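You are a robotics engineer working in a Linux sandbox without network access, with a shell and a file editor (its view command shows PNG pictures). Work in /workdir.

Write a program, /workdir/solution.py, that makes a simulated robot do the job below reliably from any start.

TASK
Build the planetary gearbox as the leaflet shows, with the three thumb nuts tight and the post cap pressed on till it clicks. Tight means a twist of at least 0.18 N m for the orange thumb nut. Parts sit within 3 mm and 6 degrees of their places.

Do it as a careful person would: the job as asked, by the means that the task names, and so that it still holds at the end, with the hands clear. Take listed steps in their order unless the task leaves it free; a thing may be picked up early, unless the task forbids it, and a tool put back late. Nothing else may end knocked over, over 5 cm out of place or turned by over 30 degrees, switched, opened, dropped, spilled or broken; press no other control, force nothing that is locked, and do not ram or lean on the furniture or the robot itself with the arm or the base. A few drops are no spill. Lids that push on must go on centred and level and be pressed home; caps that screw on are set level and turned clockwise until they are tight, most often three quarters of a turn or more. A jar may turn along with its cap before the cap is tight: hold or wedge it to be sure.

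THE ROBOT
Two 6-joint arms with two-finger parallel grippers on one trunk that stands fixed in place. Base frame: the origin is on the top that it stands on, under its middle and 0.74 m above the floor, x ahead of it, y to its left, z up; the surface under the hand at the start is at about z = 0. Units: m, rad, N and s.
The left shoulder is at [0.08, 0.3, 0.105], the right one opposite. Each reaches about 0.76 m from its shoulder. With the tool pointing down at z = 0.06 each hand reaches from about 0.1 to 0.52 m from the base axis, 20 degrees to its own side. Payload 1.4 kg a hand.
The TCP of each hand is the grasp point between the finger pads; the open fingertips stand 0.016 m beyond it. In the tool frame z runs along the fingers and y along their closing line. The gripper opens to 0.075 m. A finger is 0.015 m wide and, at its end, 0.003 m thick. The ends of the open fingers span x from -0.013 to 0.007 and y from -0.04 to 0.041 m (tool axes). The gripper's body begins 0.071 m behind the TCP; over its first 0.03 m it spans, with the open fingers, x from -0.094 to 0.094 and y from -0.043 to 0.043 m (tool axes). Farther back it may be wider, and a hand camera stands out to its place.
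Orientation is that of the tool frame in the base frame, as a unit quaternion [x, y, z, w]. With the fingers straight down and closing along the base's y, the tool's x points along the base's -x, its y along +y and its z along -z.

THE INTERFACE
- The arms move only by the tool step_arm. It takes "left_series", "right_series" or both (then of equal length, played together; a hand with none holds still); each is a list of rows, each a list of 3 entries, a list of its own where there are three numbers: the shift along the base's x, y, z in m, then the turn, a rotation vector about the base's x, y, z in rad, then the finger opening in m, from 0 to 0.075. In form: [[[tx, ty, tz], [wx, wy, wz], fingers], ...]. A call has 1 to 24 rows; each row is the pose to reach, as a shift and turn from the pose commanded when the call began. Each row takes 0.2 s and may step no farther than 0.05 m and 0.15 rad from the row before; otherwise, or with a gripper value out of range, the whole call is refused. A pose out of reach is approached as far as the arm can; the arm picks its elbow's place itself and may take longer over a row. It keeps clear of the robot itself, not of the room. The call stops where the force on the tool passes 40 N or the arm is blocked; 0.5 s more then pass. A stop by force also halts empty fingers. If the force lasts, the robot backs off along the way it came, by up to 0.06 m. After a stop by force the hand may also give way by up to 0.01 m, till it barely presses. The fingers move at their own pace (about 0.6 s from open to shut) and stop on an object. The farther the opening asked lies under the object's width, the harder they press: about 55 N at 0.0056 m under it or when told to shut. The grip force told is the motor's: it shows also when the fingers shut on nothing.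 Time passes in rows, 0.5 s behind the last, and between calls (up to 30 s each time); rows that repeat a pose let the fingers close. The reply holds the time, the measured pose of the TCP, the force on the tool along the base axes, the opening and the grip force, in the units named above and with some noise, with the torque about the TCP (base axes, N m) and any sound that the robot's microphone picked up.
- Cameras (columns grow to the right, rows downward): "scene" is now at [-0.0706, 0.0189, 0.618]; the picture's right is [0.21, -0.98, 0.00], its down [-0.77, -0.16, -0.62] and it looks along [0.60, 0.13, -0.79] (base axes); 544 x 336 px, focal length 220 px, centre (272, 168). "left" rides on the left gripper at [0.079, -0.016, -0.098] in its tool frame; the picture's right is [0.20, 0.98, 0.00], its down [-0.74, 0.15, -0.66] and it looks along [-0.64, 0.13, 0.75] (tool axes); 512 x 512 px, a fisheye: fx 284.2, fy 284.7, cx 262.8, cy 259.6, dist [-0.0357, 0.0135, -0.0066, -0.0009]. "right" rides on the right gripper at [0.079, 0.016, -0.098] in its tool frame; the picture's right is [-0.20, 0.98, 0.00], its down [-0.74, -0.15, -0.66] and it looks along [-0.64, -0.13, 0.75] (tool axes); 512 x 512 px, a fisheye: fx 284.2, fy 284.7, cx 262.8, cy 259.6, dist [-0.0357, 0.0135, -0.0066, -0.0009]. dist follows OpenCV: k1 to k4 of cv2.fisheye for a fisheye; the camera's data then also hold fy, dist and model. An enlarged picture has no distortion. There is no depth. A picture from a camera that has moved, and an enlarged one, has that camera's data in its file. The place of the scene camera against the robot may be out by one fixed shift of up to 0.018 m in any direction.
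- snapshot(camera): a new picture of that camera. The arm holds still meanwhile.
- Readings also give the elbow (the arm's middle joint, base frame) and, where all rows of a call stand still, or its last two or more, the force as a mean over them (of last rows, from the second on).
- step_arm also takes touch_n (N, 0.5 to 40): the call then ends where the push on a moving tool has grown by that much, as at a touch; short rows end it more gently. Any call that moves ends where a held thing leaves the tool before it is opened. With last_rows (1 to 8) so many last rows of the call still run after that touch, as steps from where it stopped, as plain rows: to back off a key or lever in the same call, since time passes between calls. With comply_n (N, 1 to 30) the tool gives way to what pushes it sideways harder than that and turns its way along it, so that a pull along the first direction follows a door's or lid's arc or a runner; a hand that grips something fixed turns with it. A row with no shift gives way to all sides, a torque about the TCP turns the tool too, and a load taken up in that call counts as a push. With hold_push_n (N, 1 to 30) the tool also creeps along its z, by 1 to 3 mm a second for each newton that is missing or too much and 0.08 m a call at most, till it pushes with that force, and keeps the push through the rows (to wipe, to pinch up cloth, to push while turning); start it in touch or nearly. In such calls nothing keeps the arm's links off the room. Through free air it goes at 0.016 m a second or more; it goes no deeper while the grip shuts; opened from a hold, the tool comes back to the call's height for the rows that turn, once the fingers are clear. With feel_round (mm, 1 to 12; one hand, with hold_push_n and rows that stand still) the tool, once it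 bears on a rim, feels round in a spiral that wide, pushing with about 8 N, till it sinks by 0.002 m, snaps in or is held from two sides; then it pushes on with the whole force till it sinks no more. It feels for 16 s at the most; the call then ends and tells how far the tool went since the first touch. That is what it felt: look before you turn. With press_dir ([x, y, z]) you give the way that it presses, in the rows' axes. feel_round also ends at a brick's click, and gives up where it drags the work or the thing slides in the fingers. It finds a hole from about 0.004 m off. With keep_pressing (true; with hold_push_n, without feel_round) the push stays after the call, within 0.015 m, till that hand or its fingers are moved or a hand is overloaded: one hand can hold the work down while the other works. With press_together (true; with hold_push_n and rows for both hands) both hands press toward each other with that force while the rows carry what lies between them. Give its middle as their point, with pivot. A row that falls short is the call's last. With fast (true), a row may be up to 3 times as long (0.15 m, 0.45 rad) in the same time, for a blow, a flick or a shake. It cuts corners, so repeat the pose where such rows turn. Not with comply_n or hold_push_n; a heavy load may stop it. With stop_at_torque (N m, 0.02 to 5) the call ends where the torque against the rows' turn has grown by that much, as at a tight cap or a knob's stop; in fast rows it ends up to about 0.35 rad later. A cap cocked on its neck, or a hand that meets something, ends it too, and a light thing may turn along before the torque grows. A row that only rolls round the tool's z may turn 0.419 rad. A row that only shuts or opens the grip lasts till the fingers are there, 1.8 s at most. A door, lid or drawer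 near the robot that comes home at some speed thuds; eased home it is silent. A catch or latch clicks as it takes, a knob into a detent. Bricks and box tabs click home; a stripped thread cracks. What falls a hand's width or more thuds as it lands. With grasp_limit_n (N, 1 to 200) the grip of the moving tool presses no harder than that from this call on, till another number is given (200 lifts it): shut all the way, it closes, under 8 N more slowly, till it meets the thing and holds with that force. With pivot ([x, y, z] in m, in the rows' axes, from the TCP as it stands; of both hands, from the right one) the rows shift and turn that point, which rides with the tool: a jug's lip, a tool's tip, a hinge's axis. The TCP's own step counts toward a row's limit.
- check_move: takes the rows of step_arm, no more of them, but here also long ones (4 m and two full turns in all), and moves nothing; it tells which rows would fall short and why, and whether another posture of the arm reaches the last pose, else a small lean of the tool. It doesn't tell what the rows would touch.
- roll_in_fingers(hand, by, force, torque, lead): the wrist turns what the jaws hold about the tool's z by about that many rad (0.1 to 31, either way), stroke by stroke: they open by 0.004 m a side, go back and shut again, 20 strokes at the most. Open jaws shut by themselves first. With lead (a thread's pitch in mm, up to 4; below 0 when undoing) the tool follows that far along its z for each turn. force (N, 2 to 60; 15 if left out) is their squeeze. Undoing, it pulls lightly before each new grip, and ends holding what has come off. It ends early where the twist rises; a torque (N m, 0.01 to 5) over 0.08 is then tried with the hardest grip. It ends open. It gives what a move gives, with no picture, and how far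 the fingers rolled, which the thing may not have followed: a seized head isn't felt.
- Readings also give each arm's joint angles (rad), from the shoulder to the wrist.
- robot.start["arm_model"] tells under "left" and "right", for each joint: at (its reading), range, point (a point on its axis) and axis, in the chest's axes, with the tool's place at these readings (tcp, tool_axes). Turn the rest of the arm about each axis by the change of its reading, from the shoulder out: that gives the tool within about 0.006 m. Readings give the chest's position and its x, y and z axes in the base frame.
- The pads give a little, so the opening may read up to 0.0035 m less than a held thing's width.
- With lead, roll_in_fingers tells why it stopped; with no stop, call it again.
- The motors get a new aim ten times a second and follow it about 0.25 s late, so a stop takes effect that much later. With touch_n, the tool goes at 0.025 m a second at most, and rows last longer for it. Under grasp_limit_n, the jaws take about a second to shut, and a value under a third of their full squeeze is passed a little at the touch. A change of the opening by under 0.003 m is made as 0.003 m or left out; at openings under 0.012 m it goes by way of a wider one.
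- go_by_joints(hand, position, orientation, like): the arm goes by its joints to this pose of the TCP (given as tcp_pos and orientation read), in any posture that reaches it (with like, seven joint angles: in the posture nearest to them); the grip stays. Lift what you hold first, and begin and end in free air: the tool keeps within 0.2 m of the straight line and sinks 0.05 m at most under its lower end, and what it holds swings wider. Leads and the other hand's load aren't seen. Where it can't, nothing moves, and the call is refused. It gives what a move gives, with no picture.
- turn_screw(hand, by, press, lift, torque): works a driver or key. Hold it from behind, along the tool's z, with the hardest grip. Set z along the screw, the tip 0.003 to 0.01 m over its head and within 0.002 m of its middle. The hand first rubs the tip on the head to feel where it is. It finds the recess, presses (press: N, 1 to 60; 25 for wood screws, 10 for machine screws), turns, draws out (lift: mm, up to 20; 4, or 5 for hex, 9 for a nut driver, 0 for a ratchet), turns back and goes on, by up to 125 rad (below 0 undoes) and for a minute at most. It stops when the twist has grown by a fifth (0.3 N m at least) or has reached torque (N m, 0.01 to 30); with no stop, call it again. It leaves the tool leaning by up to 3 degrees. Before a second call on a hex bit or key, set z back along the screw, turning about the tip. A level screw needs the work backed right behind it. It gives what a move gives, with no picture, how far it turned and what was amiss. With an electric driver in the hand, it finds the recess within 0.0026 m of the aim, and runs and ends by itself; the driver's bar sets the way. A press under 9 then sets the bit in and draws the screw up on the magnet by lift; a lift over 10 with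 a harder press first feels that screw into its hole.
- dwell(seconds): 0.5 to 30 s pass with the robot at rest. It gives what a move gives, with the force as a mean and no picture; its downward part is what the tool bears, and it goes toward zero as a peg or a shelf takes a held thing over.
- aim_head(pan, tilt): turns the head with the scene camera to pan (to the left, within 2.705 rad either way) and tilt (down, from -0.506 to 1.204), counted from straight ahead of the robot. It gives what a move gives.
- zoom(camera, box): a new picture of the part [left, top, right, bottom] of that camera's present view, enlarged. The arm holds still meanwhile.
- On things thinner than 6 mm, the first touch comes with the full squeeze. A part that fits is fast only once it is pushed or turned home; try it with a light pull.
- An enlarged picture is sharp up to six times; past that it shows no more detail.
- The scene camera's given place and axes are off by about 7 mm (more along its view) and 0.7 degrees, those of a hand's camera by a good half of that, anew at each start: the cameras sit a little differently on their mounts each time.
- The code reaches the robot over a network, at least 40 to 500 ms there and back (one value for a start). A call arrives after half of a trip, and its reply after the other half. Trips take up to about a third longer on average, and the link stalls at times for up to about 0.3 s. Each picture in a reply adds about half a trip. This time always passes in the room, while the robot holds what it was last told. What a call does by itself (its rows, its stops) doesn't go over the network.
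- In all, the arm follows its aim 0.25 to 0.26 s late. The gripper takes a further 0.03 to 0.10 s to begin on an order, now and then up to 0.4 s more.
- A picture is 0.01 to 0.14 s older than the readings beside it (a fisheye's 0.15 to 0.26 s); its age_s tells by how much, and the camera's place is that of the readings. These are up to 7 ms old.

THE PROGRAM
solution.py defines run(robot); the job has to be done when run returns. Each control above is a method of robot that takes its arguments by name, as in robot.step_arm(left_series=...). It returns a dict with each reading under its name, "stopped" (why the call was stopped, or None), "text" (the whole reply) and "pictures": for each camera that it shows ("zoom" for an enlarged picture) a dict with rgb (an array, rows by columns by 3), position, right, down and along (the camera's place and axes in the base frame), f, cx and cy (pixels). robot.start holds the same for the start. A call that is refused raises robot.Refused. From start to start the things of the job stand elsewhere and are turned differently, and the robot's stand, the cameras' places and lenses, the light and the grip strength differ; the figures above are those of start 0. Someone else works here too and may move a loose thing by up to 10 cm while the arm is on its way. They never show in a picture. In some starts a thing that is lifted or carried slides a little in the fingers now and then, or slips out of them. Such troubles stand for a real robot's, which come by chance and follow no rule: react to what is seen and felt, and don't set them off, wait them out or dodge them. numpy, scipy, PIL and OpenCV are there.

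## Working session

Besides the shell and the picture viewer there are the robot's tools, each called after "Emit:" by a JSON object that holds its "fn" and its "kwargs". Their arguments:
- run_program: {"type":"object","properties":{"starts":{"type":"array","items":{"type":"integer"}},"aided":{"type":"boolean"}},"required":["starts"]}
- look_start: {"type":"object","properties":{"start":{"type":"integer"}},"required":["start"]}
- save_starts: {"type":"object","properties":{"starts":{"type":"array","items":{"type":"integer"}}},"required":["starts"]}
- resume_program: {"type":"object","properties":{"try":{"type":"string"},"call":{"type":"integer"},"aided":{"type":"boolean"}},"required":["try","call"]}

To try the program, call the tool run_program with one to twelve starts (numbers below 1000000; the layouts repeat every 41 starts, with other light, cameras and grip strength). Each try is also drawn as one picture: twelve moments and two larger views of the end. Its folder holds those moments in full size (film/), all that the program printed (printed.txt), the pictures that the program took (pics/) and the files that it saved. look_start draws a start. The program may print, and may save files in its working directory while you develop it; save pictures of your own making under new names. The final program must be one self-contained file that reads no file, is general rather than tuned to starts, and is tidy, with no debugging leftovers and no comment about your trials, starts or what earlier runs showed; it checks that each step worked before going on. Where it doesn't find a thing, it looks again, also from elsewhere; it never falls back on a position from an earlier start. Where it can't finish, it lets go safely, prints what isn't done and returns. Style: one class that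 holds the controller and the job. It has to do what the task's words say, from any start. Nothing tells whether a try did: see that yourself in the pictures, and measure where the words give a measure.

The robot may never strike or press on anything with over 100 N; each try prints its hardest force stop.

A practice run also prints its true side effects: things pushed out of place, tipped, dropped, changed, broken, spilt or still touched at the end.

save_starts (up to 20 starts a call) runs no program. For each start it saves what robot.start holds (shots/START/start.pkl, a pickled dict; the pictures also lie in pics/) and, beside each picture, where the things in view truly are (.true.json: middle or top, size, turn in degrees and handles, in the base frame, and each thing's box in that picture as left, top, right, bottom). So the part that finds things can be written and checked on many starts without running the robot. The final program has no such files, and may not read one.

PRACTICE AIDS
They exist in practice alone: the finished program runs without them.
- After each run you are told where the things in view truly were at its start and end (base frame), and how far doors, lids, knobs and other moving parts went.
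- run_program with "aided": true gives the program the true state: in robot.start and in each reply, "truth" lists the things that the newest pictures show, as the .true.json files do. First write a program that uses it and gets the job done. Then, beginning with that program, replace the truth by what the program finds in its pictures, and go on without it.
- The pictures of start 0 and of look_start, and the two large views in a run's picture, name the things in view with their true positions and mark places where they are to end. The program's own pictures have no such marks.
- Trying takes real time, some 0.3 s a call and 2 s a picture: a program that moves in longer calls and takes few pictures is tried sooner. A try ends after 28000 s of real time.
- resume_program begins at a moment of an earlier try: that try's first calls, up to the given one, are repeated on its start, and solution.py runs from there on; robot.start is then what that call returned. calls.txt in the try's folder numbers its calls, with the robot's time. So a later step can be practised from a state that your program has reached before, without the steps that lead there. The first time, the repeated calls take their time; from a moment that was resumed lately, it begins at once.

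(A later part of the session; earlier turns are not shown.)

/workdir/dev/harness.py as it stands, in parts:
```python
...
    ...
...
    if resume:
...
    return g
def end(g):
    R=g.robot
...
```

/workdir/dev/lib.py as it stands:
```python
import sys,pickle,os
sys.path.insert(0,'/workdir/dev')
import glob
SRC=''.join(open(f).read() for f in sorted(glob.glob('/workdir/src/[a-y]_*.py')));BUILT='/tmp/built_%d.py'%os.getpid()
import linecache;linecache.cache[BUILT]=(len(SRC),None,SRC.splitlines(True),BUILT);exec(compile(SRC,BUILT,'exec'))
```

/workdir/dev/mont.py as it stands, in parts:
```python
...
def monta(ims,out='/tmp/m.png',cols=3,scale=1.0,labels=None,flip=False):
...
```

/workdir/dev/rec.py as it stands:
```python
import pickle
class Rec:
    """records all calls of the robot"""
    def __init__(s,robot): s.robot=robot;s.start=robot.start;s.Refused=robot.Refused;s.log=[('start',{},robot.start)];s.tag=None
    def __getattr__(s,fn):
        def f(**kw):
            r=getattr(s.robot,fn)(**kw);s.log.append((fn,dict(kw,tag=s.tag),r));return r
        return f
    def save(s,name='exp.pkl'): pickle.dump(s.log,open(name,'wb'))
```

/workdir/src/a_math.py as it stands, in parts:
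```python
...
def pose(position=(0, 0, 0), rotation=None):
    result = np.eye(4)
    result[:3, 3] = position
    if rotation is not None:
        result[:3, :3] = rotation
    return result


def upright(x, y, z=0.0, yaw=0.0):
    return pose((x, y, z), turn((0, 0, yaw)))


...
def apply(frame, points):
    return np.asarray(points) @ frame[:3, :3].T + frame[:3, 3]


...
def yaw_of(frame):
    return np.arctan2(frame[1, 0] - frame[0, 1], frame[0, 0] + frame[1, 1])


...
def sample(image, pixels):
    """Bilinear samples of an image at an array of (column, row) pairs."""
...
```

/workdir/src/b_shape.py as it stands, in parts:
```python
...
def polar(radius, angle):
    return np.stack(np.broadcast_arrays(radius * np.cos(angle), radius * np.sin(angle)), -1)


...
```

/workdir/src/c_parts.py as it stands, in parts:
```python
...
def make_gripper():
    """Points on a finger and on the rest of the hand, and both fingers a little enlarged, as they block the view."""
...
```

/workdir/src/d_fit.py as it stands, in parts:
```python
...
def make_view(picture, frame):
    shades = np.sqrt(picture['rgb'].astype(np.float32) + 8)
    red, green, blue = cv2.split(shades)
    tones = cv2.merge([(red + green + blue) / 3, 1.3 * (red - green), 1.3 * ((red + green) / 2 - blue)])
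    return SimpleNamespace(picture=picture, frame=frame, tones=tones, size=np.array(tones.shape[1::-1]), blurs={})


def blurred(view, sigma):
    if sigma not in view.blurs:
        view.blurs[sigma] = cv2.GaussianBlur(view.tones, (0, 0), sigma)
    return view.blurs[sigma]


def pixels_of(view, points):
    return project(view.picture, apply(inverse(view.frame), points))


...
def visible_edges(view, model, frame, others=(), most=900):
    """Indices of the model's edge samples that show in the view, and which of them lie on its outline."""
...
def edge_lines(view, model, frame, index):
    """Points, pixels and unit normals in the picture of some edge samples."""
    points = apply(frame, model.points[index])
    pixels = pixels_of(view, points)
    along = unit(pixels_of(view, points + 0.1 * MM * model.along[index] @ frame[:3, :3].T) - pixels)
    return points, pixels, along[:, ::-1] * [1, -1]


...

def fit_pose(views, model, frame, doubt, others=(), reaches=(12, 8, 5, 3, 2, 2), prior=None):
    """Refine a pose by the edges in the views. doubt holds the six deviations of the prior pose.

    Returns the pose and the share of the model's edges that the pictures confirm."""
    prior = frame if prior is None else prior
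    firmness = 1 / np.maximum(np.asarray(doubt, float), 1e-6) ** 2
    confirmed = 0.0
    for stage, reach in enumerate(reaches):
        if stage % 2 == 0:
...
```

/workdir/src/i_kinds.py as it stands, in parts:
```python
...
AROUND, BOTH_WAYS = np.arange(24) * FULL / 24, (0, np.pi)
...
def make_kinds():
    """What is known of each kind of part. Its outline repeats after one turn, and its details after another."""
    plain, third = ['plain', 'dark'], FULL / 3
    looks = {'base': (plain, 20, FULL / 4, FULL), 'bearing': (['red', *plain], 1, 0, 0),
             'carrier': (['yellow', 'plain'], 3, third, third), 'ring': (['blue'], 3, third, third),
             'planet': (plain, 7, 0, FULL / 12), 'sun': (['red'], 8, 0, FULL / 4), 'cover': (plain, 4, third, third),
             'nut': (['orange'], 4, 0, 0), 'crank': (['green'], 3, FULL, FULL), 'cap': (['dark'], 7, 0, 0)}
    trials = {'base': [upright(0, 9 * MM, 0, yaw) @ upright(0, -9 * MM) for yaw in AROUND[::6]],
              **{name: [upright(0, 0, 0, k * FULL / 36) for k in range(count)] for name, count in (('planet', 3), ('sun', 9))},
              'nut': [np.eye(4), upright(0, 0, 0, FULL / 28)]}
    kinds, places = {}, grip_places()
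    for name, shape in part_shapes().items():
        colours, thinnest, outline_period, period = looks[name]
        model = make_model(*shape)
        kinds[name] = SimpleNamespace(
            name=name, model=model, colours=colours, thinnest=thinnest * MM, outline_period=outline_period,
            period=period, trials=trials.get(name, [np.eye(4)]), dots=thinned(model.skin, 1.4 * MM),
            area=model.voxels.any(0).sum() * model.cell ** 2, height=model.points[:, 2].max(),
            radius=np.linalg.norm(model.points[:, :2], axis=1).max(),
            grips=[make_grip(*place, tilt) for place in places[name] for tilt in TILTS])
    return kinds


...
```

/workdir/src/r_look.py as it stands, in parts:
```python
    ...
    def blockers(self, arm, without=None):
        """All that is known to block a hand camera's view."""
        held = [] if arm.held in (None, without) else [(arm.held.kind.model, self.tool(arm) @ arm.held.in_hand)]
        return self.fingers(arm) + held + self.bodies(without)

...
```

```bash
        found = [frame for score, frame in sightings(floor, kind) if score > 0.3 and apart(frame, guess) < 0.03]
        if not found:
            return None
        doubt = (0.01, 0.01, 0, 0, 0, 0.2)
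        frame, _ = max((fit_pose([view], kind.model, found[0] @ trial, doubt, others, (14, 8, 4, 2.5))
                        for trial in kind.trials), key=lambda fit: fit[1])
        frame, confirmed = fit_pose([view], kind.model, frame, doubt, others, (4, 3, 2, 2))
        self.note('examine', kind.name, view, frame, confirmed, others)
        return frame if confirmed > 0.3 else None

    def lacking(self, kind):
        """How many parts of a kind are not accounted for."""
        known = [self.base, *self.mounted, *self.loose, *[arm.held for arm in self.arms.values()]]
        return max(1, [step[0] for step in STEPS].count(kind.name)) - sum(part is not None and part.kind is kind for part in known)

    def look_round(self, arm, centre, half):
        """Note the parts round a spot that are not known to stand there."""
        floor = floor_map(self.view(arm), arm.tint, centre, half, 1.5 * MM, self.blockers(arm) + self.fixtures())
        kinds = [kind for kind in self.kinds.values() if self.lacking(kind) > 0 or any(part.kind is kind for part in self.loose)]
        guesses = [(score, guess, kind) for kind in kinds for score, guess in sightings(floor, kind)
                   if score > (0.35 if self.lacking(kind) > 0 else 0.55) and -0.12 < guess[0, 3] < self.mat.far + 0.05
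                   and guess[1, 3] < self.mat.left + 0.1]
        for _, guess, kind in sorted(guesses, key=lambda entry: -entry[0] - 3 * entry[2].radius):
            middle = apply(guess, kind.dots.mean(0) * (1, 1, 0))
            if room_in(relief(self.bodies(), middle, 0.02, 2 * MM), middle[None]) < 0.006:
                continue
            frame = self.examine(arm, kind, guess)
            if frame is None:
                continue
            part = SimpleNamespace(kind=kind, pose=frame, seat=None, in_hand=None)
            if kind.name == 'base':
                self.base = part
                self.move_base(frame)
                continue
            if self.lacking(kind) <= 0:
                for other in [other for other in self.loose if other.kind is kind and apart(other.pose, frame) < 0.13]:
                    self.confirm(arm, other)
            self.loose.append(part)

    def confirm(self, arm, part):
        """Measure a loose part anew, and forget it if it is gone. Tells whether it is there."""
        frame = self.examine(arm, part.kind, part.pose, part)
        if frame is None:
            self.loose = [other for other in self.loose if other is not part]
        else:
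            part.pose = copy_like(part.kind, frame, part.pose)
        return frame is not None

    def move_base(self, frame):
        self.base.pose = frame
        for part in self.mounted:
            part.pose = frame @ part.seat

    def search(self, done, near=None):
        """Look over the table from ever new places, first round a spot if one is given, until done() holds."""
        mat = self.mat
        spots = table_spots(-0.05, mat.far + 0.04, mat.right - 0.07, mat.left + 0.09)
        worth = np.where(spots[:, 0] > 0.08, 1.0, 0.3)
        if near is not None:
            worth = worth * (1 + 30 * np.exp(-np.sum((spots - near)[:, :2] ** 2, 1) / 0.1 ** 2))
        for side, farthest in (('left', 0.38), ('left', 0.42), ('right', 0.38), ('left', 0.32)):
            arm, unseen = self.arms[side], worth.copy()
            if done() or (side == 'right' and mat.right > -0.1):
                continue
            self.prepare(arm)
            postures, shown = self.lookouts(arm, spots, farthest)
            while not done() and len(postures) and (shown @ unseen).max() > 0.5:
                best = np.argmax(shown @ unseen)
                unseen[shown[best]] = 0
                with suppress(Setback):
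                    self.travel(arm, postures[best])
                    self.rest()
                    self.look_round(arm, spots[shown[best]].mean(0), 0.27)
        return done()

    def prepare(self, arm):
        """Measure an arm before it is first used."""
        if arm.tint is None:
            self.calibrate(arm)
E
cat > src/s_plan.py <<'E'

    # ------------------------------------------------------------ choosing grips

    def strain(self, arm, tool, opening, land, lift, least):
        """How awkward it is to bring the opened hand straight down by lift to a pose; infinite if it cannot be done."""
        postures = [angles_for(arm.shape, raised(tool, height), 0.05) for height in (0, lift)]
        if postures[0] is None or postures[1] is None:
            return np.inf
        room = room_in(land, apply(tool, hand_points(self.gripper, opening)))
        if room < least:
            return np.inf
        gap = min(self.room_gap(arm, angles) for angles in postures)
        if gap < 0.004:
            return np.inf
        joints = min(joint_room(arm.shape, angles) for angles in postures)
        tried = sum(np.linalg.norm(difference(tool, other) * (40, 40, 40, 3, 3, 3)) < 1 for other in self.spoilt)
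        shortfalls = np.clip([1 - room / (least + 3 * MM), 1 - gap / 0.035, 1 - joints / 0.2], 0, 1)
        return 2.5 * np.sum(shortfalls ** 2) + 0.15 * abs(postures[0][5]) + 0.4 * abs(postures[0][4]) + 2 * tried

    def pick_strains(self, arm, part, frame, wanted=None):
        """The strain of each grip on a part that stands in this pose."""
        land = relief(self.bodies(part) + self.fixtures() + [(part.kind.model, frame)], frame[:3, 3], 0.2, MM)
        return np.array([np.inf if wanted is not None and not wanted[number] else
                         self.strain(arm, frame @ grip.tool, grip.width + PICK_SLACK, land, PICK_LIFT, 2.5 * MM) + grip.cost
                         for number, grip in enumerate(part.kind.grips)])

    def seat_strains(self, arm, kind, seat):
        """The strain of each grip (rows) at each copy of a seat (columns)."""
        land, known = relief(self.bodies(), seat[:3, 3], 0.2, MM), {}
        strains = np.zeros((len(kind.grips), len(copies(kind, seat))))
        for column, frame in enumerate(copies(kind, seat)):
            for row, grip in enumerate(kind.grips):
                tool = frame @ grip.tool
                key = tuple(np.rint(tool[:3].ravel() * 2000).astype(int))
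                if key not in known:
                    known[key] = self.strain(arm, tool, grip.width + RELEASE_SLACK, land, CLEAR_HEIGHT - seat[2, 3], MM)
                strains[row, column] = known[key]
        return strains

    def plan_move(self, part, seat):
        """An arm, a grip and a goal for a part: its seat, or a free spot from where it can be taken to its seat."""
        kind, options = part.kind, []
        picks = {side: self.pick_strains(arm, part, part.pose) for side, arm in self.arms.items()}
        seats = {side: self.seat_strains(arm, kind, seat) for side, arm in self.arms.items()}
        hurdle = {side: 1.5 * (arm.tint is None) + 0.3 * (side == 'right') for side, arm in self.arms.items()}
        for side, arm in self.arms.items():
            strains = picks[side][:, None] + seats[side]
            row, column = np.unravel_index(np.argmin(strains), strains.shape)
            options.append((strains[row, column] + hurdle[side], arm, kind.grips[row], copies(kind, seat)[column]))
        if min(option[0] for option in options) > RELAY_STRAIN + 1.5:
            for frame in self.free_spots(part):
                onward = min((self.pick_strains(arm, part, frame, seats[side].min(1) < np.inf) + seats[side].min(1)).min()
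                             + hurdle[side] for side, arm in self.arms.items())
                for side, arm in self.arms.items() if onward < np.inf else ():
                    strains = picks[side] + self.pick_strains(arm, part, frame, picks[side] < np.inf)
                    options.append((0.6 * strains.min() + hurdle[side] + onward + RELAY_STRAIN, arm,
                                    kind.grips[np.argmin(strains)], frame))
        strain, arm, grip, goal = min(options, key=lambda option: option[0])
        self.note('plan', kind.name, arm.side, strain, goal)
        if strain == np.inf:
            raise Setback('no hand can take the %s to its place' % kind.name)
        return arm, grip, goal

    def free_spots(self, part, count=16):
        """Some poses on the mat in which a part stands clear of all else."""
        mat, land = self.mat, relief(self.bodies(part) + self.fixtures(), (0.3, 0.15), 0.6, 3 * MM)
        frames = [upright(self.random.uniform(max(mat.near - 0.03, 0.15), mat.far - 0.06),
                          self.random.uniform(mat.right + 0.04, mat.left - 0.06), 0, self.random.uniform(0, FULL))
                  for _ in range(600)]
        rooms = [min(room_in(land, apply(frame, part.kind.dots[::9]) * (1, 1, 0)), 0.03) for frame in frames]
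        merits = [room - 0.04 * abs(apart(frame, self.base.pose) - 0.16) - 0.03 * apart(frame, part.pose)
                  for room, frame in zip(rooms, frames)]
        return [frames[number] for number in np.argsort(merits)[::-1][:4 * count:4] if rooms[number] > 0.008]
E
cat > src/t_move.py <<'E'

    # ------------------------------------------------------------ picking and placing

    def pick(self, arm, part, grip):
        """Take a part and lift it."""
        kind, planned = part.kind, part.pose
        self.travel(arm, self.posture(arm, raised(planned @ grip.tool, PICK_LIFT)))
        self.set_fingers(arm, OPEN)
        self.rest()
        there = self.confirm(arm, part)
        self.look_round(arm, planned[:3, 3], 0.18)
        if not there or np.linalg.norm(difference(part.pose, planned) * (1, 1, 1, 0, 0, 0.03)) > 0.005:
            raise Setback('the %s is not where it was' % kind.name)
        tool = part.pose @ grip.tool
        land = relief(self.bodies() + self.fixtures(), planned[:3, 3], 0.2, MM)
        if self.strain(arm, tool, grip.width + PICK_SLACK, land, 0, 1.5 * MM) == np.inf:
            raise Setback('there is no room for the fingers at the %s' % kind.name)
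        self.set_fingers(arm, grip.width + PICK_SLACK)
        self.glide(arm, raised(tool, kind.height + 0.008))
        self.glide(arm, raised(tool, 0.009))
        for height in (0.006, 0.003, 0.001, 0):
            self.creep(arm, raised(tool, height))
        self.note('at pick', kind.name, difference(self.tool(arm), tool))
        self.set_fingers(arm, 0.0)
        self.note('width', kind.name, arm.width - grip.width)
        if not -0.005 < arm.width - grip.width < 0.002:
            self.let_go(arm, grip, PICK_LIFT)
            raise Setback('the grip on the %s failed' % kind.name)
        part.in_hand = inverse(self.tool(arm)) @ part.pose
        part.in_hand[1, 3] = inverse(grip.tool)[1, 3]
        arm.held, self.loose = part, [other for other in self.loose if other is not part]
        self.glide(arm, raised(tool, PICK_LIFT))

    def let_go(self, arm, grip, lift):
        """Open the fingers just enough and draw them straight up."""
        self.set_fingers(arm, grip.width + RELEASE_SLACK)
        arm.held = None
        self.glide(arm, raised(arm.goal, lift))

    def measure_held(self, arm, view):
        """Refine how the held part sits in the fingers."""
        part, tool = arm.held, self.tool(arm)
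        others = self.blockers(arm, part)
        frame, confirmed = fit_pose([view], part.kind.model, tool @ part.in_hand, (0.002, 0.002, 0.001, 0.05, 0.05, 0.05), others)
        self.note('held', part.kind.name, view, frame, confirmed, others, difference(frame, tool @ part.in_hand))
        if confirmed < 0.25:
            raise Setback('the %s is not in the fingers as it was' % part.kind.name)
        part.in_hand = inverse(tool) @ frame

    def measure_base(self, arm):
        """Refine the base's pose from where the hand is. Returns the pose as it shows from here."""
        base = self.base
        view = self.view(arm, apply(base.pose, (0, 0, 0.04)), 0.1)
        others = self.blockers(arm, base)
        frame, confirmed = fit_pose([view], base.kind.model, base.pose, (0.004, 0.004, 0.0005, 0.002, 0.002, 0.03), others)
        self.note('base', 'base', view, frame, confirmed, others, difference(frame, base.pose))
        if confirmed < 0.25:
            raise Setback('the base is not where it was')
        self.move_base(upright(*frame[:2, 3], 0, yaw_of(frame)))
        return frame

    def line_up(self, arm, seat, entry):
        """Measure the held part and its pin in one picture. Returns the tool's pose that seats the part."""
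        part = arm.held
        self.rest()
        base = self.measure_base(arm)
        tip = apply(base @ seat, (entry - seat[2, 3]) * UP)
        view = self.view(arm, (tip + apply(self.tool(arm) @ part.in_hand, part.kind.height / 2 * UP)) / 2,
                         max(0.04, part.kind.radius + 0.015))
        self.measure_held(arm, view)
        others = self.blockers(arm, self.base)
        fine, confirmed = fit_pose([view], self.base.kind.model, base, (0.0005, 0.0005, 0, 0, 0, 0.002), others, (5, 3, 2, 2))
        self.note('fine', 'base', view, fine, confirmed, others, difference(fine, base))
        if part.kind.name == 'planet':
            carrier = self.mounted[1]
            others = self.blockers(arm, carrier)
            frame, confirmed = fit_pose([view], carrier.kind.model, fine @ carrier.seat, (0.0004, 0.0004, 0, 0, 0, 0.05), others)
            self.note('carrier', 'carrier', view, frame, confirmed, others, difference(frame, fine @ carrier.seat))
            carrier.seat = inverse(fine) @ frame
            swing = wrapped(yaw_of(carrier.seat), FULL / 3)
            seat = upright(*carrier.seat[:2, 3], 0, swing) @ seat @ upright(0, 0, 0, -3 * swing)
        return fine @ copy_like(part.kind, seat, inverse(fine) @ self.tool(arm) @ part.in_hand) @ inverse(part.in_hand)

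    def height_over(self, arm, goal):
        point = arm.held.in_hand[:3, 3]
        return (apply(self.tool(arm), point) - apply(goal, point))[2]

    def lower(self, arm, goal, bottom, stride, gain=1.0):
        """Sink the held part toward a height over the goal. Tells whether it got there unhindered."""
        top = (arm.goal[:3, 3] - goal[:3, 3])[2]
        for height in np.linspace(top, bottom, int(np.ceil((top - bottom) / stride)) + 1)[1:]:
            lag = self.height_over(arm, arm.goal)
            reply = self.creep(arm, raised(goal, height), (gain, gain, 0.5 * (lag < 0.8 * MM)))
            point = pose(arm.held.in_hand[:3, 3])
            self.note('lower', height, difference(self.tool(arm) @ point, arm.goal @ point), reply[arm.side + '_wrist_force'])
            if self.height_over(arm, arm.goal) > 2.2 * MM:
                return False
        return True

    def insert(self, arm, seat, entry):
        """Thread the held part onto its pin and lower it to its seat. Returns the tool's pose there."""
        rise = entry - seat[2, 3]
        goal = self.base.pose @ seat @ inverse(arm.held.in_hand)
        self.travel(arm, self.posture(arm, raised(goal, CLEAR_HEIGHT - seat[2, 3])))
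        for _ in range(4):
            goal = self.line_up(arm, seat, entry)
            if self.height_over(arm, goal) > rise + 0.03:
                self.glide(arm, raised(goal, self.height_over(arm, goal) - 0.005))
                self.glide(arm, raised(goal, rise + 0.022))
                goal = self.line_up(arm, seat, entry)
            self.glide(arm, raised(goal, rise + 0.008), 0.15)
            if self.lower(arm, goal, rise - 0.004, 2 * MM):
                if arm.held.kind.name in ('nut', 'cap'):
                    return goal
                if self.lower(arm, goal, min(0.018, rise - 0.006), 7 * MM, 0.4):
                    self.lower(arm, goal, -0.3 * MM, 2.5 * MM, 0.4)
                if self.height_over(arm, goal) < 2.5 * MM:
                    return goal
            self.note('jam', self.height_over(arm, goal))
            self.glide(arm, raised(goal, rise + 0.02), 0.15)
        raise Setback('the %s does not go onto its pin' % arm.held.kind.name)

    def put_down(self, arm, grip, frame):
        """Stand the held part on the table."""
        part = arm.held
        self.travel(arm, self.posture(arm, raised(frame @ inverse(part.in_hand), PICK_LIFT)))
        self.rest()
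        self.measure_held(arm, self.view(arm, apply(self.tool(arm) @ part.in_hand, part.kind.height / 2 * UP),
                                         max(0.04, part.kind.radius + 0.015)))
        goal = frame @ inverse(part.in_hand)
        self.glide(arm, raised(goal, 0.006))
        self.lower(arm, goal, -0.5 * MM, 2 * MM)
        self.let_go(arm, grip, PICK_LIFT)
        part.pose = frame
        self.loose.append(part)

    def mount(self, name, place, height, entry):
        """One step of the leaflet."""
        kind, seat, entry = self.kinds[name], upright(*np.multiply(place, MM), height * MM), entry * MM
        for _ in range(8):
            if not self.search(lambda: any(part.kind is kind for part in self.loose)):
                raise Setback('the %s is not to be found' % name)
            part = min((part for part in self.loose if part.kind is kind), key=lambda part: apart(part.pose, self.base.pose))
            arm, grip, goal = self.plan_move(part, self.base.pose @ seat)
            if arm.tint is None:
                self.prepare(arm)
                continue
            try:
                self.pick(arm, part, grip)
            except Setback as setback:
                print(setback)
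                continue
            if goal[2, 3] < MM:
                self.put_down(arm, grip, goal)
                continue
            part.seat = inverse(self.base.pose) @ goal
            goal = self.insert(arm, part.seat, entry)
            if name in ('nut', 'cap'):
                self.finish(arm, grip, goal, entry - seat[2, 3])
            self.let_go(arm, grip, CLEAR_HEIGHT - seat[2, 3] - self.height_over(arm, goal))
            self.mounted.append(part)
            self.move_base(self.base.pose)
            return
        raise Setback('the %s could not be mounted' % name)
E
cat >> src/i_kinds.py <<'E'


PICK_SLACK, RELEASE_SLACK, PICK_LIFT, CLEAR_HEIGHT, RELAY_STRAIN = 0.012, 0.005, 0.06, 0.108, 2.0
E
cat > dev/harness.py <<'E'
exec(open('/workdir/dev/lib.py').read())
from rec import Rec
np.set_printoptions(precision=1,suppress=True,linewidth=220)
def fmt(x):
    if isinstance(x,np.ndarray) and x.shape==(4,4): return '(%.1f %.1f %.1f y%.1f t%.1f)'%(*x[:3,3]*1e3,np.degrees(yaw_of(x)),np.degrees(tilt_of(x)))
    if isinstance(x,np.ndarray) and x.shape==(6,): return '[%.1f %.1f %.1f|%.1f %.1f %.1f]'%(*x[:3]*1e3,*np.degrees(x[3:]))
    if isinstance(x,(float,np.floating)): return '%.4g'%x
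    if isinstance(x,SimpleNamespace) or (isinstance(x,list) and x and isinstance(x[0],tuple)): return ''
    return str(x)
class Dev(GearboxBuilder):
    def note(s,*a):
        R=s.robot;n=len(R.log)-1+getattr(R,'offset',0)
        R.notes.write('%d %s\n'%(n,' '.join(fmt(x) for x in a)));R.notes.flush()
        if len(a)>5 and isinstance(a[2],SimpleNamespace):
            names={id(k.model):k.name for k in s.kinds.values()};names.update({id(m):i for i,m in enumerate(s.gripper.blockers)})
            R.fits.append(dict(n=n,what=a[0],kind=a[1],picture=a[2].picture,cam=a[2].frame,frame=a[3],conf=a[4],others=[(names[id(m)],f) for m,f in a[5] if id(m) in names]))
    def state(s):
        import copy
        def P(p): return None if p is None else {**vars(p),'kind':p.kind.name}
        return copy.deepcopy(dict(arms={k:{**vars(a),'held':P(a.held)} for k,a in s.arms.items()},mat=s.mat,base=P(s.base),loose=[P(p) for p in s.loose],mounted=[P(p) for p in s.mounted],grid_shift=s.grid_shift,random=s.random))
    def restore(s,d):
        def P(p): return None if p is None else SimpleNamespace(**{**p,'kind':s.kinds[p['kind']]})
        s.arms={k:SimpleNamespace(**{**vars(s.arms[k]),**a,'held':P(a['held'])}) for k,a in d['arms'].items()}
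        s.mat,s.grid_shift,s.random=d['mat'],d['grid_shift'],d['random'];s.base=P(d['base']);s.loose=[P(p) for p in d['loose']];s.mounted=[P(p) for p in d['mounted']]
    def checkpoint(s,label):
        R=s.robot;n=len(R.log)-1+getattr(R,'offset',0);R.states[n]=s.state();s.note('CHECKPOINT',label,'t=',R.log[-1][2].get('t'))
    def mount(s,*step):
        s.checkpoint(step[0]);return super().mount(*step)
def begin(robot,resume=None):
    R=Rec(robot);R.notes=open('notes.txt','w');R.fits=[];R.states={}
    if resume:
        R.offset=resume[1];d=pickle.load(open('/workdir/runs/%s/states.pkl'%resume[0],'rb'));R.start=d['start'];g=Dev(R);g.restore(d[resume[1]])
        R.states={k:v for k,v in d.items() if k!='start' and k<=resume[1]}
    else: g=Dev(R)
    return g
def end(g):
    R=g.robot
    for f in R.fits:
        if 'rgb' in f['picture'] and not isinstance(f['picture']['rgb'],bytes): f['picture']={**f['picture'],'rgb':cv2.imencode('.png',f['picture']['rgb'])[1].tobytes()}
    pickle.dump(R.fits,open('fits.pkl','wb'));pickle.dump({'start':R.start,**R.states},open('states.pkl','wb'))
    pickle.dump([(fn,kw,{k:v for k,v in r.items() if k!='pictures'}) for fn,kw,r in R.log],open('log.pkl','wb'))
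E
cat > solution.py <<'E'
exec(open('/workdir/dev/harness.py').read())
def run(robot):
    g=begin(robot)
    try:
        g.find_mat();g.prepare(g.arms['left']);g.checkpoint('survey')
        print(g.search(lambda:all(g.lacking(k)<=0 for k in g.kinds.values())),len(g.loose))
        for step in STEPS[:8]: g.mount(*step)
        g.checkpoint('nuts')
    finally: end(g)
E
cat > /tmp/v.py <<'E'
exec(open('/workdir/dev/harness.py').read())
class Fake:
    start=pickle.load(open('/workdir/shots/0/start.pkl','rb'));Refused=Exception
os.chdir('/tmp')
S=pickle.load(open('/workdir/data/surveys.pkl','rb'))
g=begin(Fake())
for n,d in list(S.items()):
    g.mat=d['mat'];g.mat.right=g.mat.left-0.62
    for side,a in g.arms.items():
        a.angles=PARKED.copy();a.tint=1
        a.shape=d[side+'arm'].shape if side+'arm' in d else corrected(a.nominal,np.zeros(25))
    ps=[SimpleNamespace(kind=g.kinds[k],pose=p,seat=None) for k,p in d['parts']]
    g.base=[p for p in ps if p.kind.name=='base'][0];g.loose=[p for p in ps if p is not g.base];g.mounted=[];row=[];t0=time.time()
    for name,place,h,e in STEPS:
        c=[p for p in g.loose if p.kind.name==name]
        if not c: continue
        part=min(c,key=lambda p:apart(p.pose,g.base.pose));seat=upright(*np.multiply(place,MM),h*MM);w=name[:3]+':'
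        got=[];g.note=lambda *a:got.append(a)
        try:
            for _ in range(3):
                arm,grip,goal=g.plan_move(part,g.base.pose@seat);w+=arm.side[0]+'%.1f'%got[-1][3]
                if goal[2,3]>MM: break
                part.pose=goal;w+='>'
        except Setback as e: w+='FAIL'
        row.append(w);g.loose=[p for p in g.loose if p is not part];part.seat=seat;g.mounted.append(part);g.move_base(g.base.pose)
    print(n[9:],' '.join(row),'%.0fs'%(time.time()-t0))
E
python /tmp/v.py
```

```text
1 bea:l1.1 car:l0.5 rin:l0.3 pla:l0.4 pla:l0.6 pla:l0.4 sun:r1.5 cov:r0.7 nut:r0.4 nut:l0.1 nut:FAIL cra:r0.9 cap:l1.1 9s
10 car:l1.0 rin:l0.3 pla:l0.2 pla:l0.6 pla:l0.3 sun:l0.3 cov:l0.4 nut:l0.1 nut:l0.2 nut:l0.6 cra:l0.7 cap:l0.1 4s
2 bea:l0.3 rin:l0.1 pla:l0.9 pla:l0.9 pla:l0.7 sun:r0.8 cov:r0.5 nut:l0.2 nut:r1.3 nut:r0.8 cra:l1.2 cap:l0.3 4s
3 bea:l0.1 car:l0.4 rin:l0.5 pla:l3.4>l0.1 pla:l0.2 pla:l0.2 sun:l0.2 cov:l0.5 nut:l0.6 nut:l0.3 nut:l0.1 cra:l0.9 cap:l0.7 8s
45 bea:l0.1 car:l0.6 rin:l0.3 pla:l0.3 pla:l0.5 pla:l0.1 sun:l0.6 cov:l0.5 nut:l0.3 nut:l1.8 nut:l0.2 cra:l0.5 cap:l0.1 4s
46 bea:l0.1 car:l1.6 rin:l0.2 pla:l0.2 pla:l0.7 pla:l0.4 sun:l0.9 cov:l0.7 nut:l0.3 nut:l0.2 nut:l0.2 cra:l0.6 cap:l0.3 4s
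47 bea:l0.8 car:l0.5 rin:l0.4 pla:l0.4 pla:l0.2 pla:l0.3 sun:l0.4 cov:r0.8 nut:l0.2 nut:r0.6 nut:FAIL cra:r1.0 cap:r0.4 10s
49 bea:l0.5 car:l0.6 rin:l0.7 pla:l1.5 pla:l0.6 pla:l3.3 sun:l0.6 cov:r0.8 nut:r0.4 nut:r1.3 nut:r1.1 cra:l3.1>l0.6 cap:l0.5 8s
52 bea:l0.3 car:l0.4 rin:l1.4 pla:l0.6 pla:l0.3 pla:l0.6 sun:l0.8 cov:l0.4 nut:l0.3 nut:l0.5 nut:l0.3 cra:l1.9 cap:l0.2 4s
54 bea:l0.8 car:l0.7 rin:l0.3 pla:l0.7 pla:l0.6 pla:l2.0 sun:l0.2 cov:r0.7 nut:l0.5 nut:l0.2 nut:l0.8 cra:r1.2 cap:l0.3 4s
55 bea:l0.2 car:l0.5 rin:l0.2 pla:l0.3 pla:l0.6 pla:l1.0 sun:l0.3 cov:l0.5 nut:l0.2 nut:l1.5 nut:l0.2 cra:l0.9 cap:l0.4 4s
```

Emit:
{"fn": "run_program", "kwargs": {"starts": [46], "aided": true}}

```text
start 46: the program crashed; ended at 67 s after 41 calls; force stops 0; side effects: none; picture: runs/014_start46/film.png
truly, at the start (base frame, m): gearbox base middle [0.31, 0.195, 0.045], turned -98.0 degrees; sealed bearing middle [0.291, 0.45, 0.005], turned 103.0 degrees; planet carrier middle [0.169, 0.268, 0.016], turned -108.0 degrees; ring gear middle [0.411, 0.421, 0.024], turned 86.0 degrees; planet gear middle [0.307, 0.54, 0.014], turned -11.0 degrees; planet gear middle [0.245, 0.394, 0.014], turned 166.0 degrees; planet gear middle [0.121, 0.505, 0.014], turned -114.0 degrees; sun gear middle [0.467, 0.211, 0.025], turned 153.0 degrees; three-armed cover middle [0.388, -0.064, 0.004], turned 157.0 degrees; hand crank middle [0.267, 0.019, 0.018], turned 103.0 degrees; orange thumb nut middle [0.26, -0.042, 0.008], turned -13.0 degrees; orange thumb nut middle [0.078, 0.158, 0.008], turned -107.0 degrees; orange thumb nut middle [0.452, 0.126, 0.008], turned 13.0 degrees; post cap middle [0.435, 0.296, 0.008], turned 36.0 degrees; yellow fuse middle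 [0.395, -0.248, 0.017], turned -90.0 degrees; radio module middle [0.445, -0.248, 0.024], turned -90.0 degrees
truly, at the end (base frame, m): gearbox base middle [0.31, 0.195, 0.045], turned -98.0 degrees; planet carrier middle [0.169, 0.268, 0.016], turned -108.0 degrees; ring gear middle [0.411, 0.421, 0.024], turned 86.0 degrees; planet gear middle [0.307, 0.54, 0.014], turned -11.0 degrees; planet gear middle [0.121, 0.505, 0.014], turned -114.0 degrees; sun gear middle [0.467, 0.211, 0.025], turned 153.0 degrees; three-armed cover middle [0.388, -0.064, 0.004], turned 157.0 degrees; hand crank middle [0.267, 0.019, 0.018], turned 103.0 degrees; orange thumb nut middle [0.26, -0.042, 0.008], turned -13.0 degrees; orange thumb nut middle [0.078, 0.158, 0.008], turned -107.0 degrees; orange thumb nut middle [0.452, 0.126, 0.008], turned 13.0 degrees; post cap middle [0.435, 0.296, 0.008], turned 36.0 degrees; leaflet middle [0.604, 0.222, 0.133], turned -90.0 degrees; plug-in relay middle [0.295, -0.248, 0.019], turned -90.0 degrees; red fuse middle [0.245, -0.248, 0.017], turned -90.0 degrees; terminal plug middle [0.195, -0.248, 0.019], turned -90.0 degrees
Traceback (most recent call last):
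  File "solution.py", line 5, in run
    g.find_mat();g.prepare(g.arms['left']);g.checkpoint('survey')
                                           ~~~~~~~~~~~~^^^^^^^^^^
  File "<string>", line 26, in checkpoint
TypeError: unsupported operand type(s) for +: 'int' and 'function'
```

```bash
cd /workdir; sed -i "s/getattr(R,'offset',0)/R.offset/g; s/R=Rec(robot);R.notes/R=Rec(robot);R.offset=0;R.notes/" dev/harness.py
```

```text
(no output)
```

Emit:
{"fn": "run_program", "kwargs": {"starts": [46], "aided": true}}

```text
start 46: the program crashed; ended at 277 s after 189 calls; force stops 0; side effects: none; picture: runs/015_start46/film.png
truly, at the start (base frame, m): gearbox base middle [0.31, 0.195, 0.045], turned -98.0 degrees; sealed bearing middle [0.291, 0.45, 0.005], turned 103.0 degrees; planet carrier middle [0.169, 0.268, 0.016], turned -108.0 degrees; ring gear middle [0.411, 0.421, 0.024], turned 86.0 degrees; planet gear middle [0.307, 0.54, 0.014], turned -11.0 degrees; planet gear middle [0.245, 0.394, 0.014], turned 166.0 degrees; planet gear middle [0.121, 0.505, 0.014], turned -114.0 degrees; sun gear middle [0.467, 0.211, 0.025], turned 153.0 degrees; three-armed cover middle [0.388, -0.064, 0.004], turned 157.0 degrees; hand crank middle [0.267, 0.019, 0.018], turned 103.0 degrees; orange thumb nut middle [0.26, -0.042, 0.008], turned -13.0 degrees; orange thumb nut middle [0.078, 0.158, 0.008], turned -107.0 degrees; orange thumb nut middle [0.452, 0.126, 0.008], turned 13.0 degrees; post cap middle [0.435, 0.296, 0.008], turned 36.0 degrees; yellow fuse middle [0.395, -0.248, 0.017], turned -90.0 degrees; radio module middle [0.445, -0.248, 0.024], turned -90.0 degrees
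truly, at the end (base frame, m): gearbox base middle [0.31, 0.195, 0.045], turned -98.0 degrees; sealed bearing middle [0.291, 0.45, 0.005], turned 103.0 degrees; planet carrier middle [0.169, 0.268, 0.016], turned -108.0 degrees; ring gear middle [0.411, 0.421, 0.024], turned 86.0 degrees; planet gear middle [0.307, 0.54, 0.014], turned -11.0 degrees; planet gear middle [0.245, 0.394, 0.014], turned 166.0 degrees; planet gear middle [0.121, 0.505, 0.014], turned -114.0 degrees; sun gear middle [0.467, 0.211, 0.025], turned 153.0 degrees; three-armed cover middle [0.388, -0.064, 0.004], turned 157.0 degrees; hand crank middle [0.267, 0.019, 0.018], turned 103.0 degrees; orange thumb nut middle [0.26, -0.042, 0.008], turned -13.0 degrees; orange thumb nut middle [0.078, 0.158, 0.008], turned -107.0 degrees; orange thumb nut middle [0.452, 0.126, 0.008], turned 13.0 degrees; post cap middle [0.435, 0.296, 0.008], turned 36.0 degrees; plug-in relay middle [0.295, -0.248, 0.019], turned -90.0 degrees; red fuse middle [0.245, -0.248, 0.017], turned -90.0 degrees
True 13
the bearing is not where it was
the bearing is not where it was
the bearing is not where it was
the bearing is not where it was
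the bearing is not where it was
the bearing is not where it was
the bearing is not where it was
the bearing is not where it was
Traceback (most recent call last):
  File "solution.py", line 7, in run
    for step in STEPS[:8]: g.mount(*step)
                           ~~~~~~~^^^^^^^
  File "<string>", line 28, in mount
  File "/tmp/built_3333.py", line 1532, in mount
    raise Setback('the %s could not be mounted' % name)
<run_path>.Setback: the bearing could not be mounted
```

```bash
cd /workdir; head -40 runs/015_start46/notes.txt; cat > dev/fits.py <<'E'
exec(open('/workdir/dev/lib.py').read())
from mont import monta
def load(run):
    F=pickle.load(open(glob.glob('/workdir/runs/%s*/fits.pkl'%run)[0],'rb'))
    for f in F: f['picture']['rgb']=cv2.imdecode(np.frombuffer(f['picture']['rgb'],np.uint8),1) if isinstance(f['picture']['rgb'],bytes) else f['picture']['rgb']
    return F
K=make_kinds();G=make_gripper()
def others_of(f): return [(G.blockers[n] if isinstance(n,int) else K[n].model,p) for n,p in f['others']]
def draw(f,frame=None,im=None,col=(255,0,255)):
    v=make_view(f['picture'],f['cam']);m=K[f['kind']].model;frame=f['frame'] if frame is None else frame
    im=np.uint8(255*(f['picture']['rgb']/255.)**0.75) if im is None else im
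    idx,_=visible_edges(v,m,frame,others_of(f),350)
    for x,y in np.rint(pixels_of(v,apply(frame,m.points[idx]))).astype(int): im[y:y+2,x:x+2]=col
    return im
if __name__=='__main__':
    F=load(sys.argv[1]);ims=[];lab=[]
    for n in map(int,sys.argv[2].split(',')):
        fs=[f for f in F if f['n']==n];im=None
        for f,c in zip(fs,[(255,0,255),(0,255,0),(255,255,0)]): im=draw(f,im=im,col=c)
        ims.append(im[::-1,::-1]);lab.append('%d '%n+' '.join('%s %.2f'%(f['what'],f['conf']) for f in fs))
    monta(ims,cols=int(sys.argv[3]) if len(sys.argv)>3 else 3,labels=lab,scale=float(sys.argv[4]) if len(sys.argv)>4 else 1)
E
```

```text
41 CHECKPOINT survey t= None
45 examine base  (301.6 197.1 -0.0 y-98.3 t0.0) 0.6783 
46 examine ring  (421.0 421.8 -0.0 y85.4 t0.0) 0.6655 
47 examine planet  (245.2 392.3 -0.0 y21.3 t0.0) 0.174 
48 examine bearing  (294.5 454.4 0.0 y1.2 t0.0) 0.2383 
49 examine carrier  (177.2 266.4 0.0 y12.3 t0.0) 0.799 
50 examine planet  (308.4 542.3 0.0 y19.0 t0.0) 0.4702 
51 examine cap  (436.2 296.4 -0.0 y2.4 t0.0) 0.6066 
52 examine bearing  (472.2 215.3 -0.0 y0.1 t0.0) 0.147 
56 examine crank  (270.5 6.3 -0.0 y102.9 t0.0) 0.7216 
57 examine nut  (78.6 158.6 -0.0 y-4.7 t0.0) 0.7989 
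58 examine nut  (260.8 -41.8 0.0 y13.1 t0.0) 0.74 
59 examine nut  (453.7 126.5 0.0 y13.0 t0.0) 0.7717 
60 examine sun  (467.9 211.8 0.0 y63.1 t0.0) 0.6858 
61 examine cover  (395.4 -49.2 0.0 y37.1 t0.0) 0.7689 
66 examine planet  (120.7 504.6 0.0 y6.5 t0.0) 0.5505 
67 examine planet  (244.3 394.6 -0.0 y10.4 t0.0) 0.3807 
80 examine bearing  (291.0 454.0 -0.0 y-3.0 t0.0) 0.2872 
87 examine bearing  (293.3 453.7 0.0 y-0.1 t0.0) 0.3287 
87 CHECKPOINT bearing t= None
87 plan bearing left 0.04967 (301.6 197.1 10.0 y-68.3 t0.0)
90 examine bearing  (294.4 454.9 -0.0 y-0.9 t0.0) 0.2414 
92 examine bearing  (294.6 454.7 0.0 y-0.4 t0.0) 0.2345 
99 examine bearing  (292.7 450.4 -0.0 y-0.6 t0.0) 0.8096 
99 plan bearing left 0.06273 (301.6 197.1 10.0 y-68.3 t0.0)
102 examine bearing  (294.1 455.3 0.0 y0.7 t0.0) 0.2388 
104 examine bearing  (292.8 454.5 -0.0 y-2.3 t0.0) 0.2697 
113 examine bearing  (290.9 455.4 -0.0 y0.7 t0.0) 0.1997 
117 examine bearing  (291.7 450.8 -0.0 y-2.7 t0.0) 0.7107 
117 plan bearing left 0.04752 (301.6 197.1 10.0 y-53.3 t0.0)
120 examine bearing  (296.0 453.4 0.0 y0.5 t0.0) 0.238 
122 examine bearing  (295.7 453.0 -0.0 y-0.4 t0.0) 0.1938 
129 examine bearing  (291.9 451.3 -0.0 y0.3 t0.0) 0.7073 
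129 plan bearing left 0.04146 (301.6 197.1 10.0 y-53.3 t0.0)
132 examine bearing  (296.2 453.5 0.0 y1.1 t0.0) 0.2364 
134 examine bearing  (296.2 453.3 0.0 y0.8 t0.0) 0.2316 
138 examine bearing  (292.0 450.5 -0.0 y0.2 t0.0) 0.6964 
138 plan bearing left 0.04135 (301.6 197.1 10.0 y-53.3 t0.0)
141 examine bearing  (295.7 453.7 0.0 y1.3 t0.0) 0.2441 
143 examine bearing  (295.8 453.7 0.0 y1.6 t0.0) 0.246 
```

```bash
cd /workdir; python dev/fits.py 015 47,48,67,90,99,50 3 0.8
```

```text
(no output)
```

View /tmp/m.png

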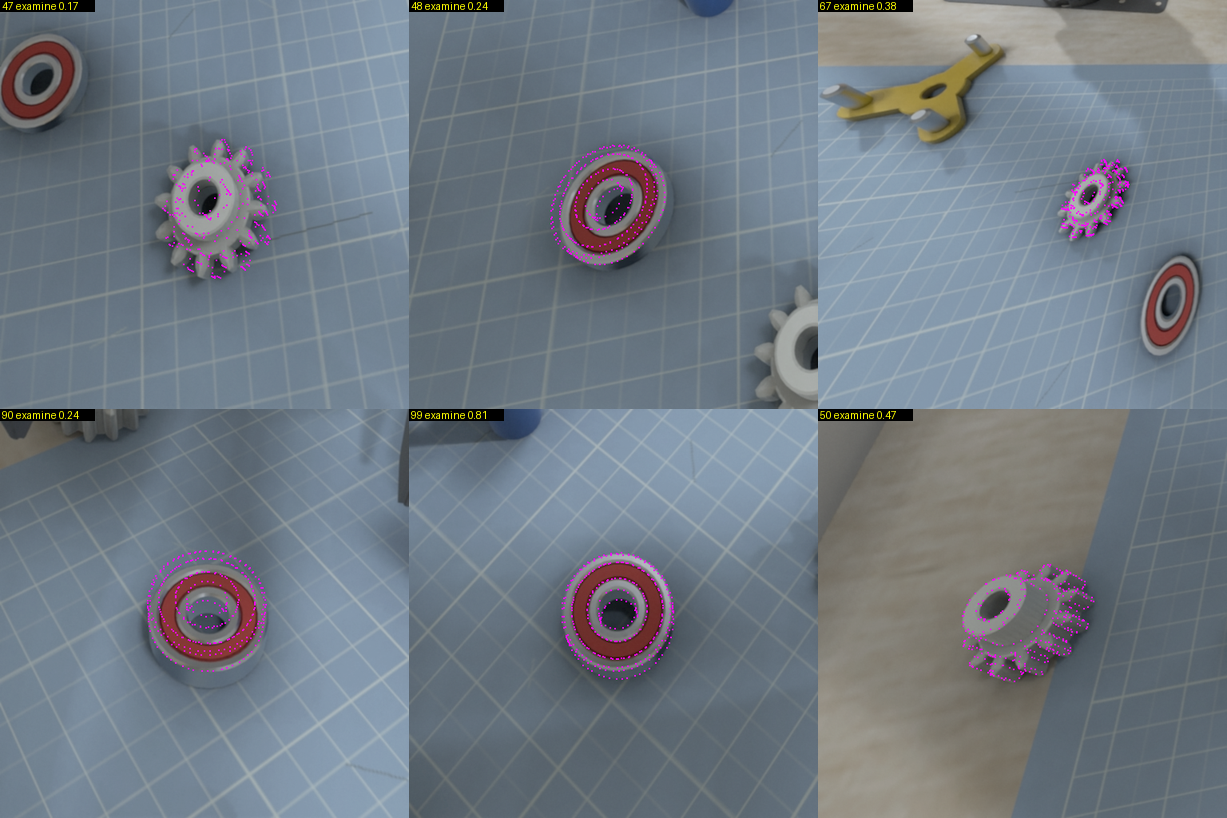

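```bash
cd /workdir; python - <<'E'
s=open('src/d_fit.py').read()
s=s.replace('''def fit_pose(''','''def slide(view, model, frames, others, reach, axes=np.eye(3)[:2]):
    """Try some poses at all shifts along two axes. Returns the pose that has the most edges on the picture's edges."""
    steps = np.arange(-reach, reach + 1e-6, max(0.6 * MM, reach / 20))
    shifts = np.stack(np.meshgrid(steps, steps), -1).reshape(-1, 2) @ axes
    middle = apply(frames[0], model.points.mean(0))
    moves = pixels_of(view, middle + shifts) - pixels_of(view, middle)
    sigma = round(float(np.clip(0.45 * np.linalg.norm(moves[1] - moves[0]), 1, 4)), 1)
    x, y = (cv2.Sobel(blurred(view, sigma), -1, *order) * sigma / 4 for order in ((1, 0), (0, 1)))
    xx, xy, yy = (x * x).sum(2), (x * y).sum(2), (y * y).sum(2)
    field = cv2.merge([xx - yy, 2 * xy]) / (xx + yy + 0.3 ** 2)[..., None]
    best = (-np.inf, frames[0])
    for frame in frames:
        index, _ = visible_edges(view, model, frame, others, 260)
        if len(index) >= 10:
            _, pixels, normals = edge_lines(view, model, frame, index)
            doubled = polar(1, 2 * np.arctan2(normals[:, 1], normals[:, 0]))
            scores = np.einsum('spk,pk->s', sample(field, pixels + moves[:, None]), doubled) / (len(index) + 20)
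            best = max(best, (scores.max(), pose(shifts[np.argmax(scores)]) @ frame), key=lambda option: option[0])
    return best


def fit_pose(''')
open('src/d_fit.py','w').write(s)
s=open('src/i_kinds.py').read()
a=s.index("    trials = {");b=s.index("    kinds, places")
s=s[:a]+'''    trials = {name: [upright(0, 0, 0, yaw) for yaw in np.linspace(-0.08, 0.08, 9)] for name in ('carrier', 'ring', 'cover', 'crank')}
    trials['base'] = [upright(0, 9 * MM, 0, yaw + less) @ upright(0, -9 * MM)
                      for yaw in AROUND[::6] for less in np.linspace(-0.06, 0.06, 7)]
    for name, count in (('planet', 6), ('sun', 18), ('nut', 5)):
        trials[name] = [upright(0, 0, 0, np.radians(5 * step)) for step in range(count)]
'''+s[b:]
open('src/i_kinds.py','w').write(s)
s=open('src/r_look.py').read()
a=s.index("        doubt = (0.01");b=s.index("        self.note('examine'")
s=s[:a]+'''        score, frame = slide(view, kind.model, [found[0] @ trial for trial in kind.trials], others, 0.009)
        frame, confirmed = fit_pose([view], kind.model, frame, (0.01, 0.01, 0, 0, 0, 0.2), others, (7, 4, 3, 2, 2))
'''+s[b:]
s=s.replace("view, frame, confirmed, others)\n        return frame if confirmed > 0.3","view, frame, confirmed, others, score)\n        return frame if confirmed > 0.3")
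open('src/r_look.py','w').write(s)
E
cat > /tmp/v.py <<'E'
exec(open('/workdir/dev/fits.py').read().split("if __name__")[0])
for f in load('015')[:26]:
    v=make_view(f['picture'],f['cam']);kind=K[f['kind']];o=others_of(f);t0=time.time()
    sc,fr=slide(v,kind.model,[f['frame']@t for t in kind.trials],o,0.009)
    fr2,c=fit_pose([v],kind.model,fr,(0.01,0.01,0,0,0,0.2),o,(7,4,3,2,2))
    print(f['n'],f['kind'],'%.2f -> slide %.2f conf %.2f'%(f['conf'],sc,c),np.round(fr2[:2,3]*1e3,1),round(np.degrees(yaw_of(fr2)),1),'%.2fs'%(time.time()-t0))
E
python /tmp/v.py
```

```text
45 base 0.68 -> slide 0.71 conf 0.68 [301.6 197.1] -98.3 0.24s
46 ring 0.67 -> slide 0.60 conf 0.67 [421.  421.8] 85.4 0.11s
47 planet 0.17 -> slide 0.42 conf 0.52 [245.7 395. ] 46.2 0.08s
48 bearing 0.24 -> slide 0.78 conf 0.77 [292.4 451.6] 1.0 0.04s
49 carrier 0.80 -> slide 0.76 conf 0.80 [177.2 266.4] 12.3 0.09s
50 planet 0.47 -> slide 0.43 conf 0.47 [308.4 542.3] 19.0 0.08s
51 cap 0.61 -> slide 0.63 conf 0.61 [436.2 296.4] 1.1 0.04s
52 bearing 0.15 -> slide 0.13 conf 0.21 [462.7 223.9] -0.0 0.04s
56 crank 0.72 -> slide 0.71 conf 0.72 [270.5   6.3] 102.9 0.09s
57 nut 0.80 -> slide 0.80 conf 0.80 [ 78.6 158.6] -4.7 0.07s
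58 nut 0.74 -> slide 0.80 conf 0.74 [260.8 -41.8] 13.1 0.07s
59 nut 0.77 -> slide 0.75 conf 0.77 [453.7 126.5] 13.0 0.07s
60 sun 0.69 -> slide 0.61 conf 0.69 [467.9 211.8] 63.0 0.17s
61 cover 0.77 -> slide 0.74 conf 0.77 [395.4 -49.2] 37.1 0.10s
66 planet 0.55 -> slide 0.53 conf 0.55 [120.7 504.6] 6.5 0.09s
67 planet 0.38 -> slide 0.27 conf 0.59 [245.  393.1] 16.5 0.11s
80 bearing 0.29 -> slide 0.77 conf 0.74 [291.9 451.4] -2.3 0.05s
87 bearing 0.33 -> slide 0.76 conf 0.74 [292.6 451. ] -0.7 0.05s
90 bearing 0.24 -> slide 0.70 conf 0.71 [292.2 450.9] -0.6 0.05s
92 bearing 0.23 -> slide 0.73 conf 0.70 [292.2 451. ] -0.4 0.05s
99 bearing 0.81 -> slide 0.84 conf 0.81 [292.7 450.4] -1.5 0.05s
102 bearing 0.24 -> slide 0.72 conf 0.71 [291.8 451.8] 1.2 0.05s
104 bearing 0.27 -> slide 0.73 conf 0.71 [291.8 451.8] -2.1 0.05s
113 bearing 0.20 -> slide 0.79 conf 0.73 [291.8 450.9] 1.5 0.05s
117 bearing 0.71 -> slide 0.76 conf 0.71 [291.7 450.8] -3.5 0.05s
120 bearing 0.24 -> slide 0.71 conf 0.70 [292.5 450.6] 0.7 0.05s
```

```bash
cd /workdir; sed -i "s/return frame if confirmed > 0.3 else None/return frame if confirmed > 0.35 else None/" src/r_look.py; cat > solution.py <<'E'
exec(open('/workdir/dev/harness.py').read())
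def run(robot):
    g=begin(robot,('015_start46',87))
    try:
        for step in STEPS[len(g.mounted):8]: g.mount(*step)
        g.checkpoint('nuts')
    finally: end(g)
E
```

```text
(no output)
```

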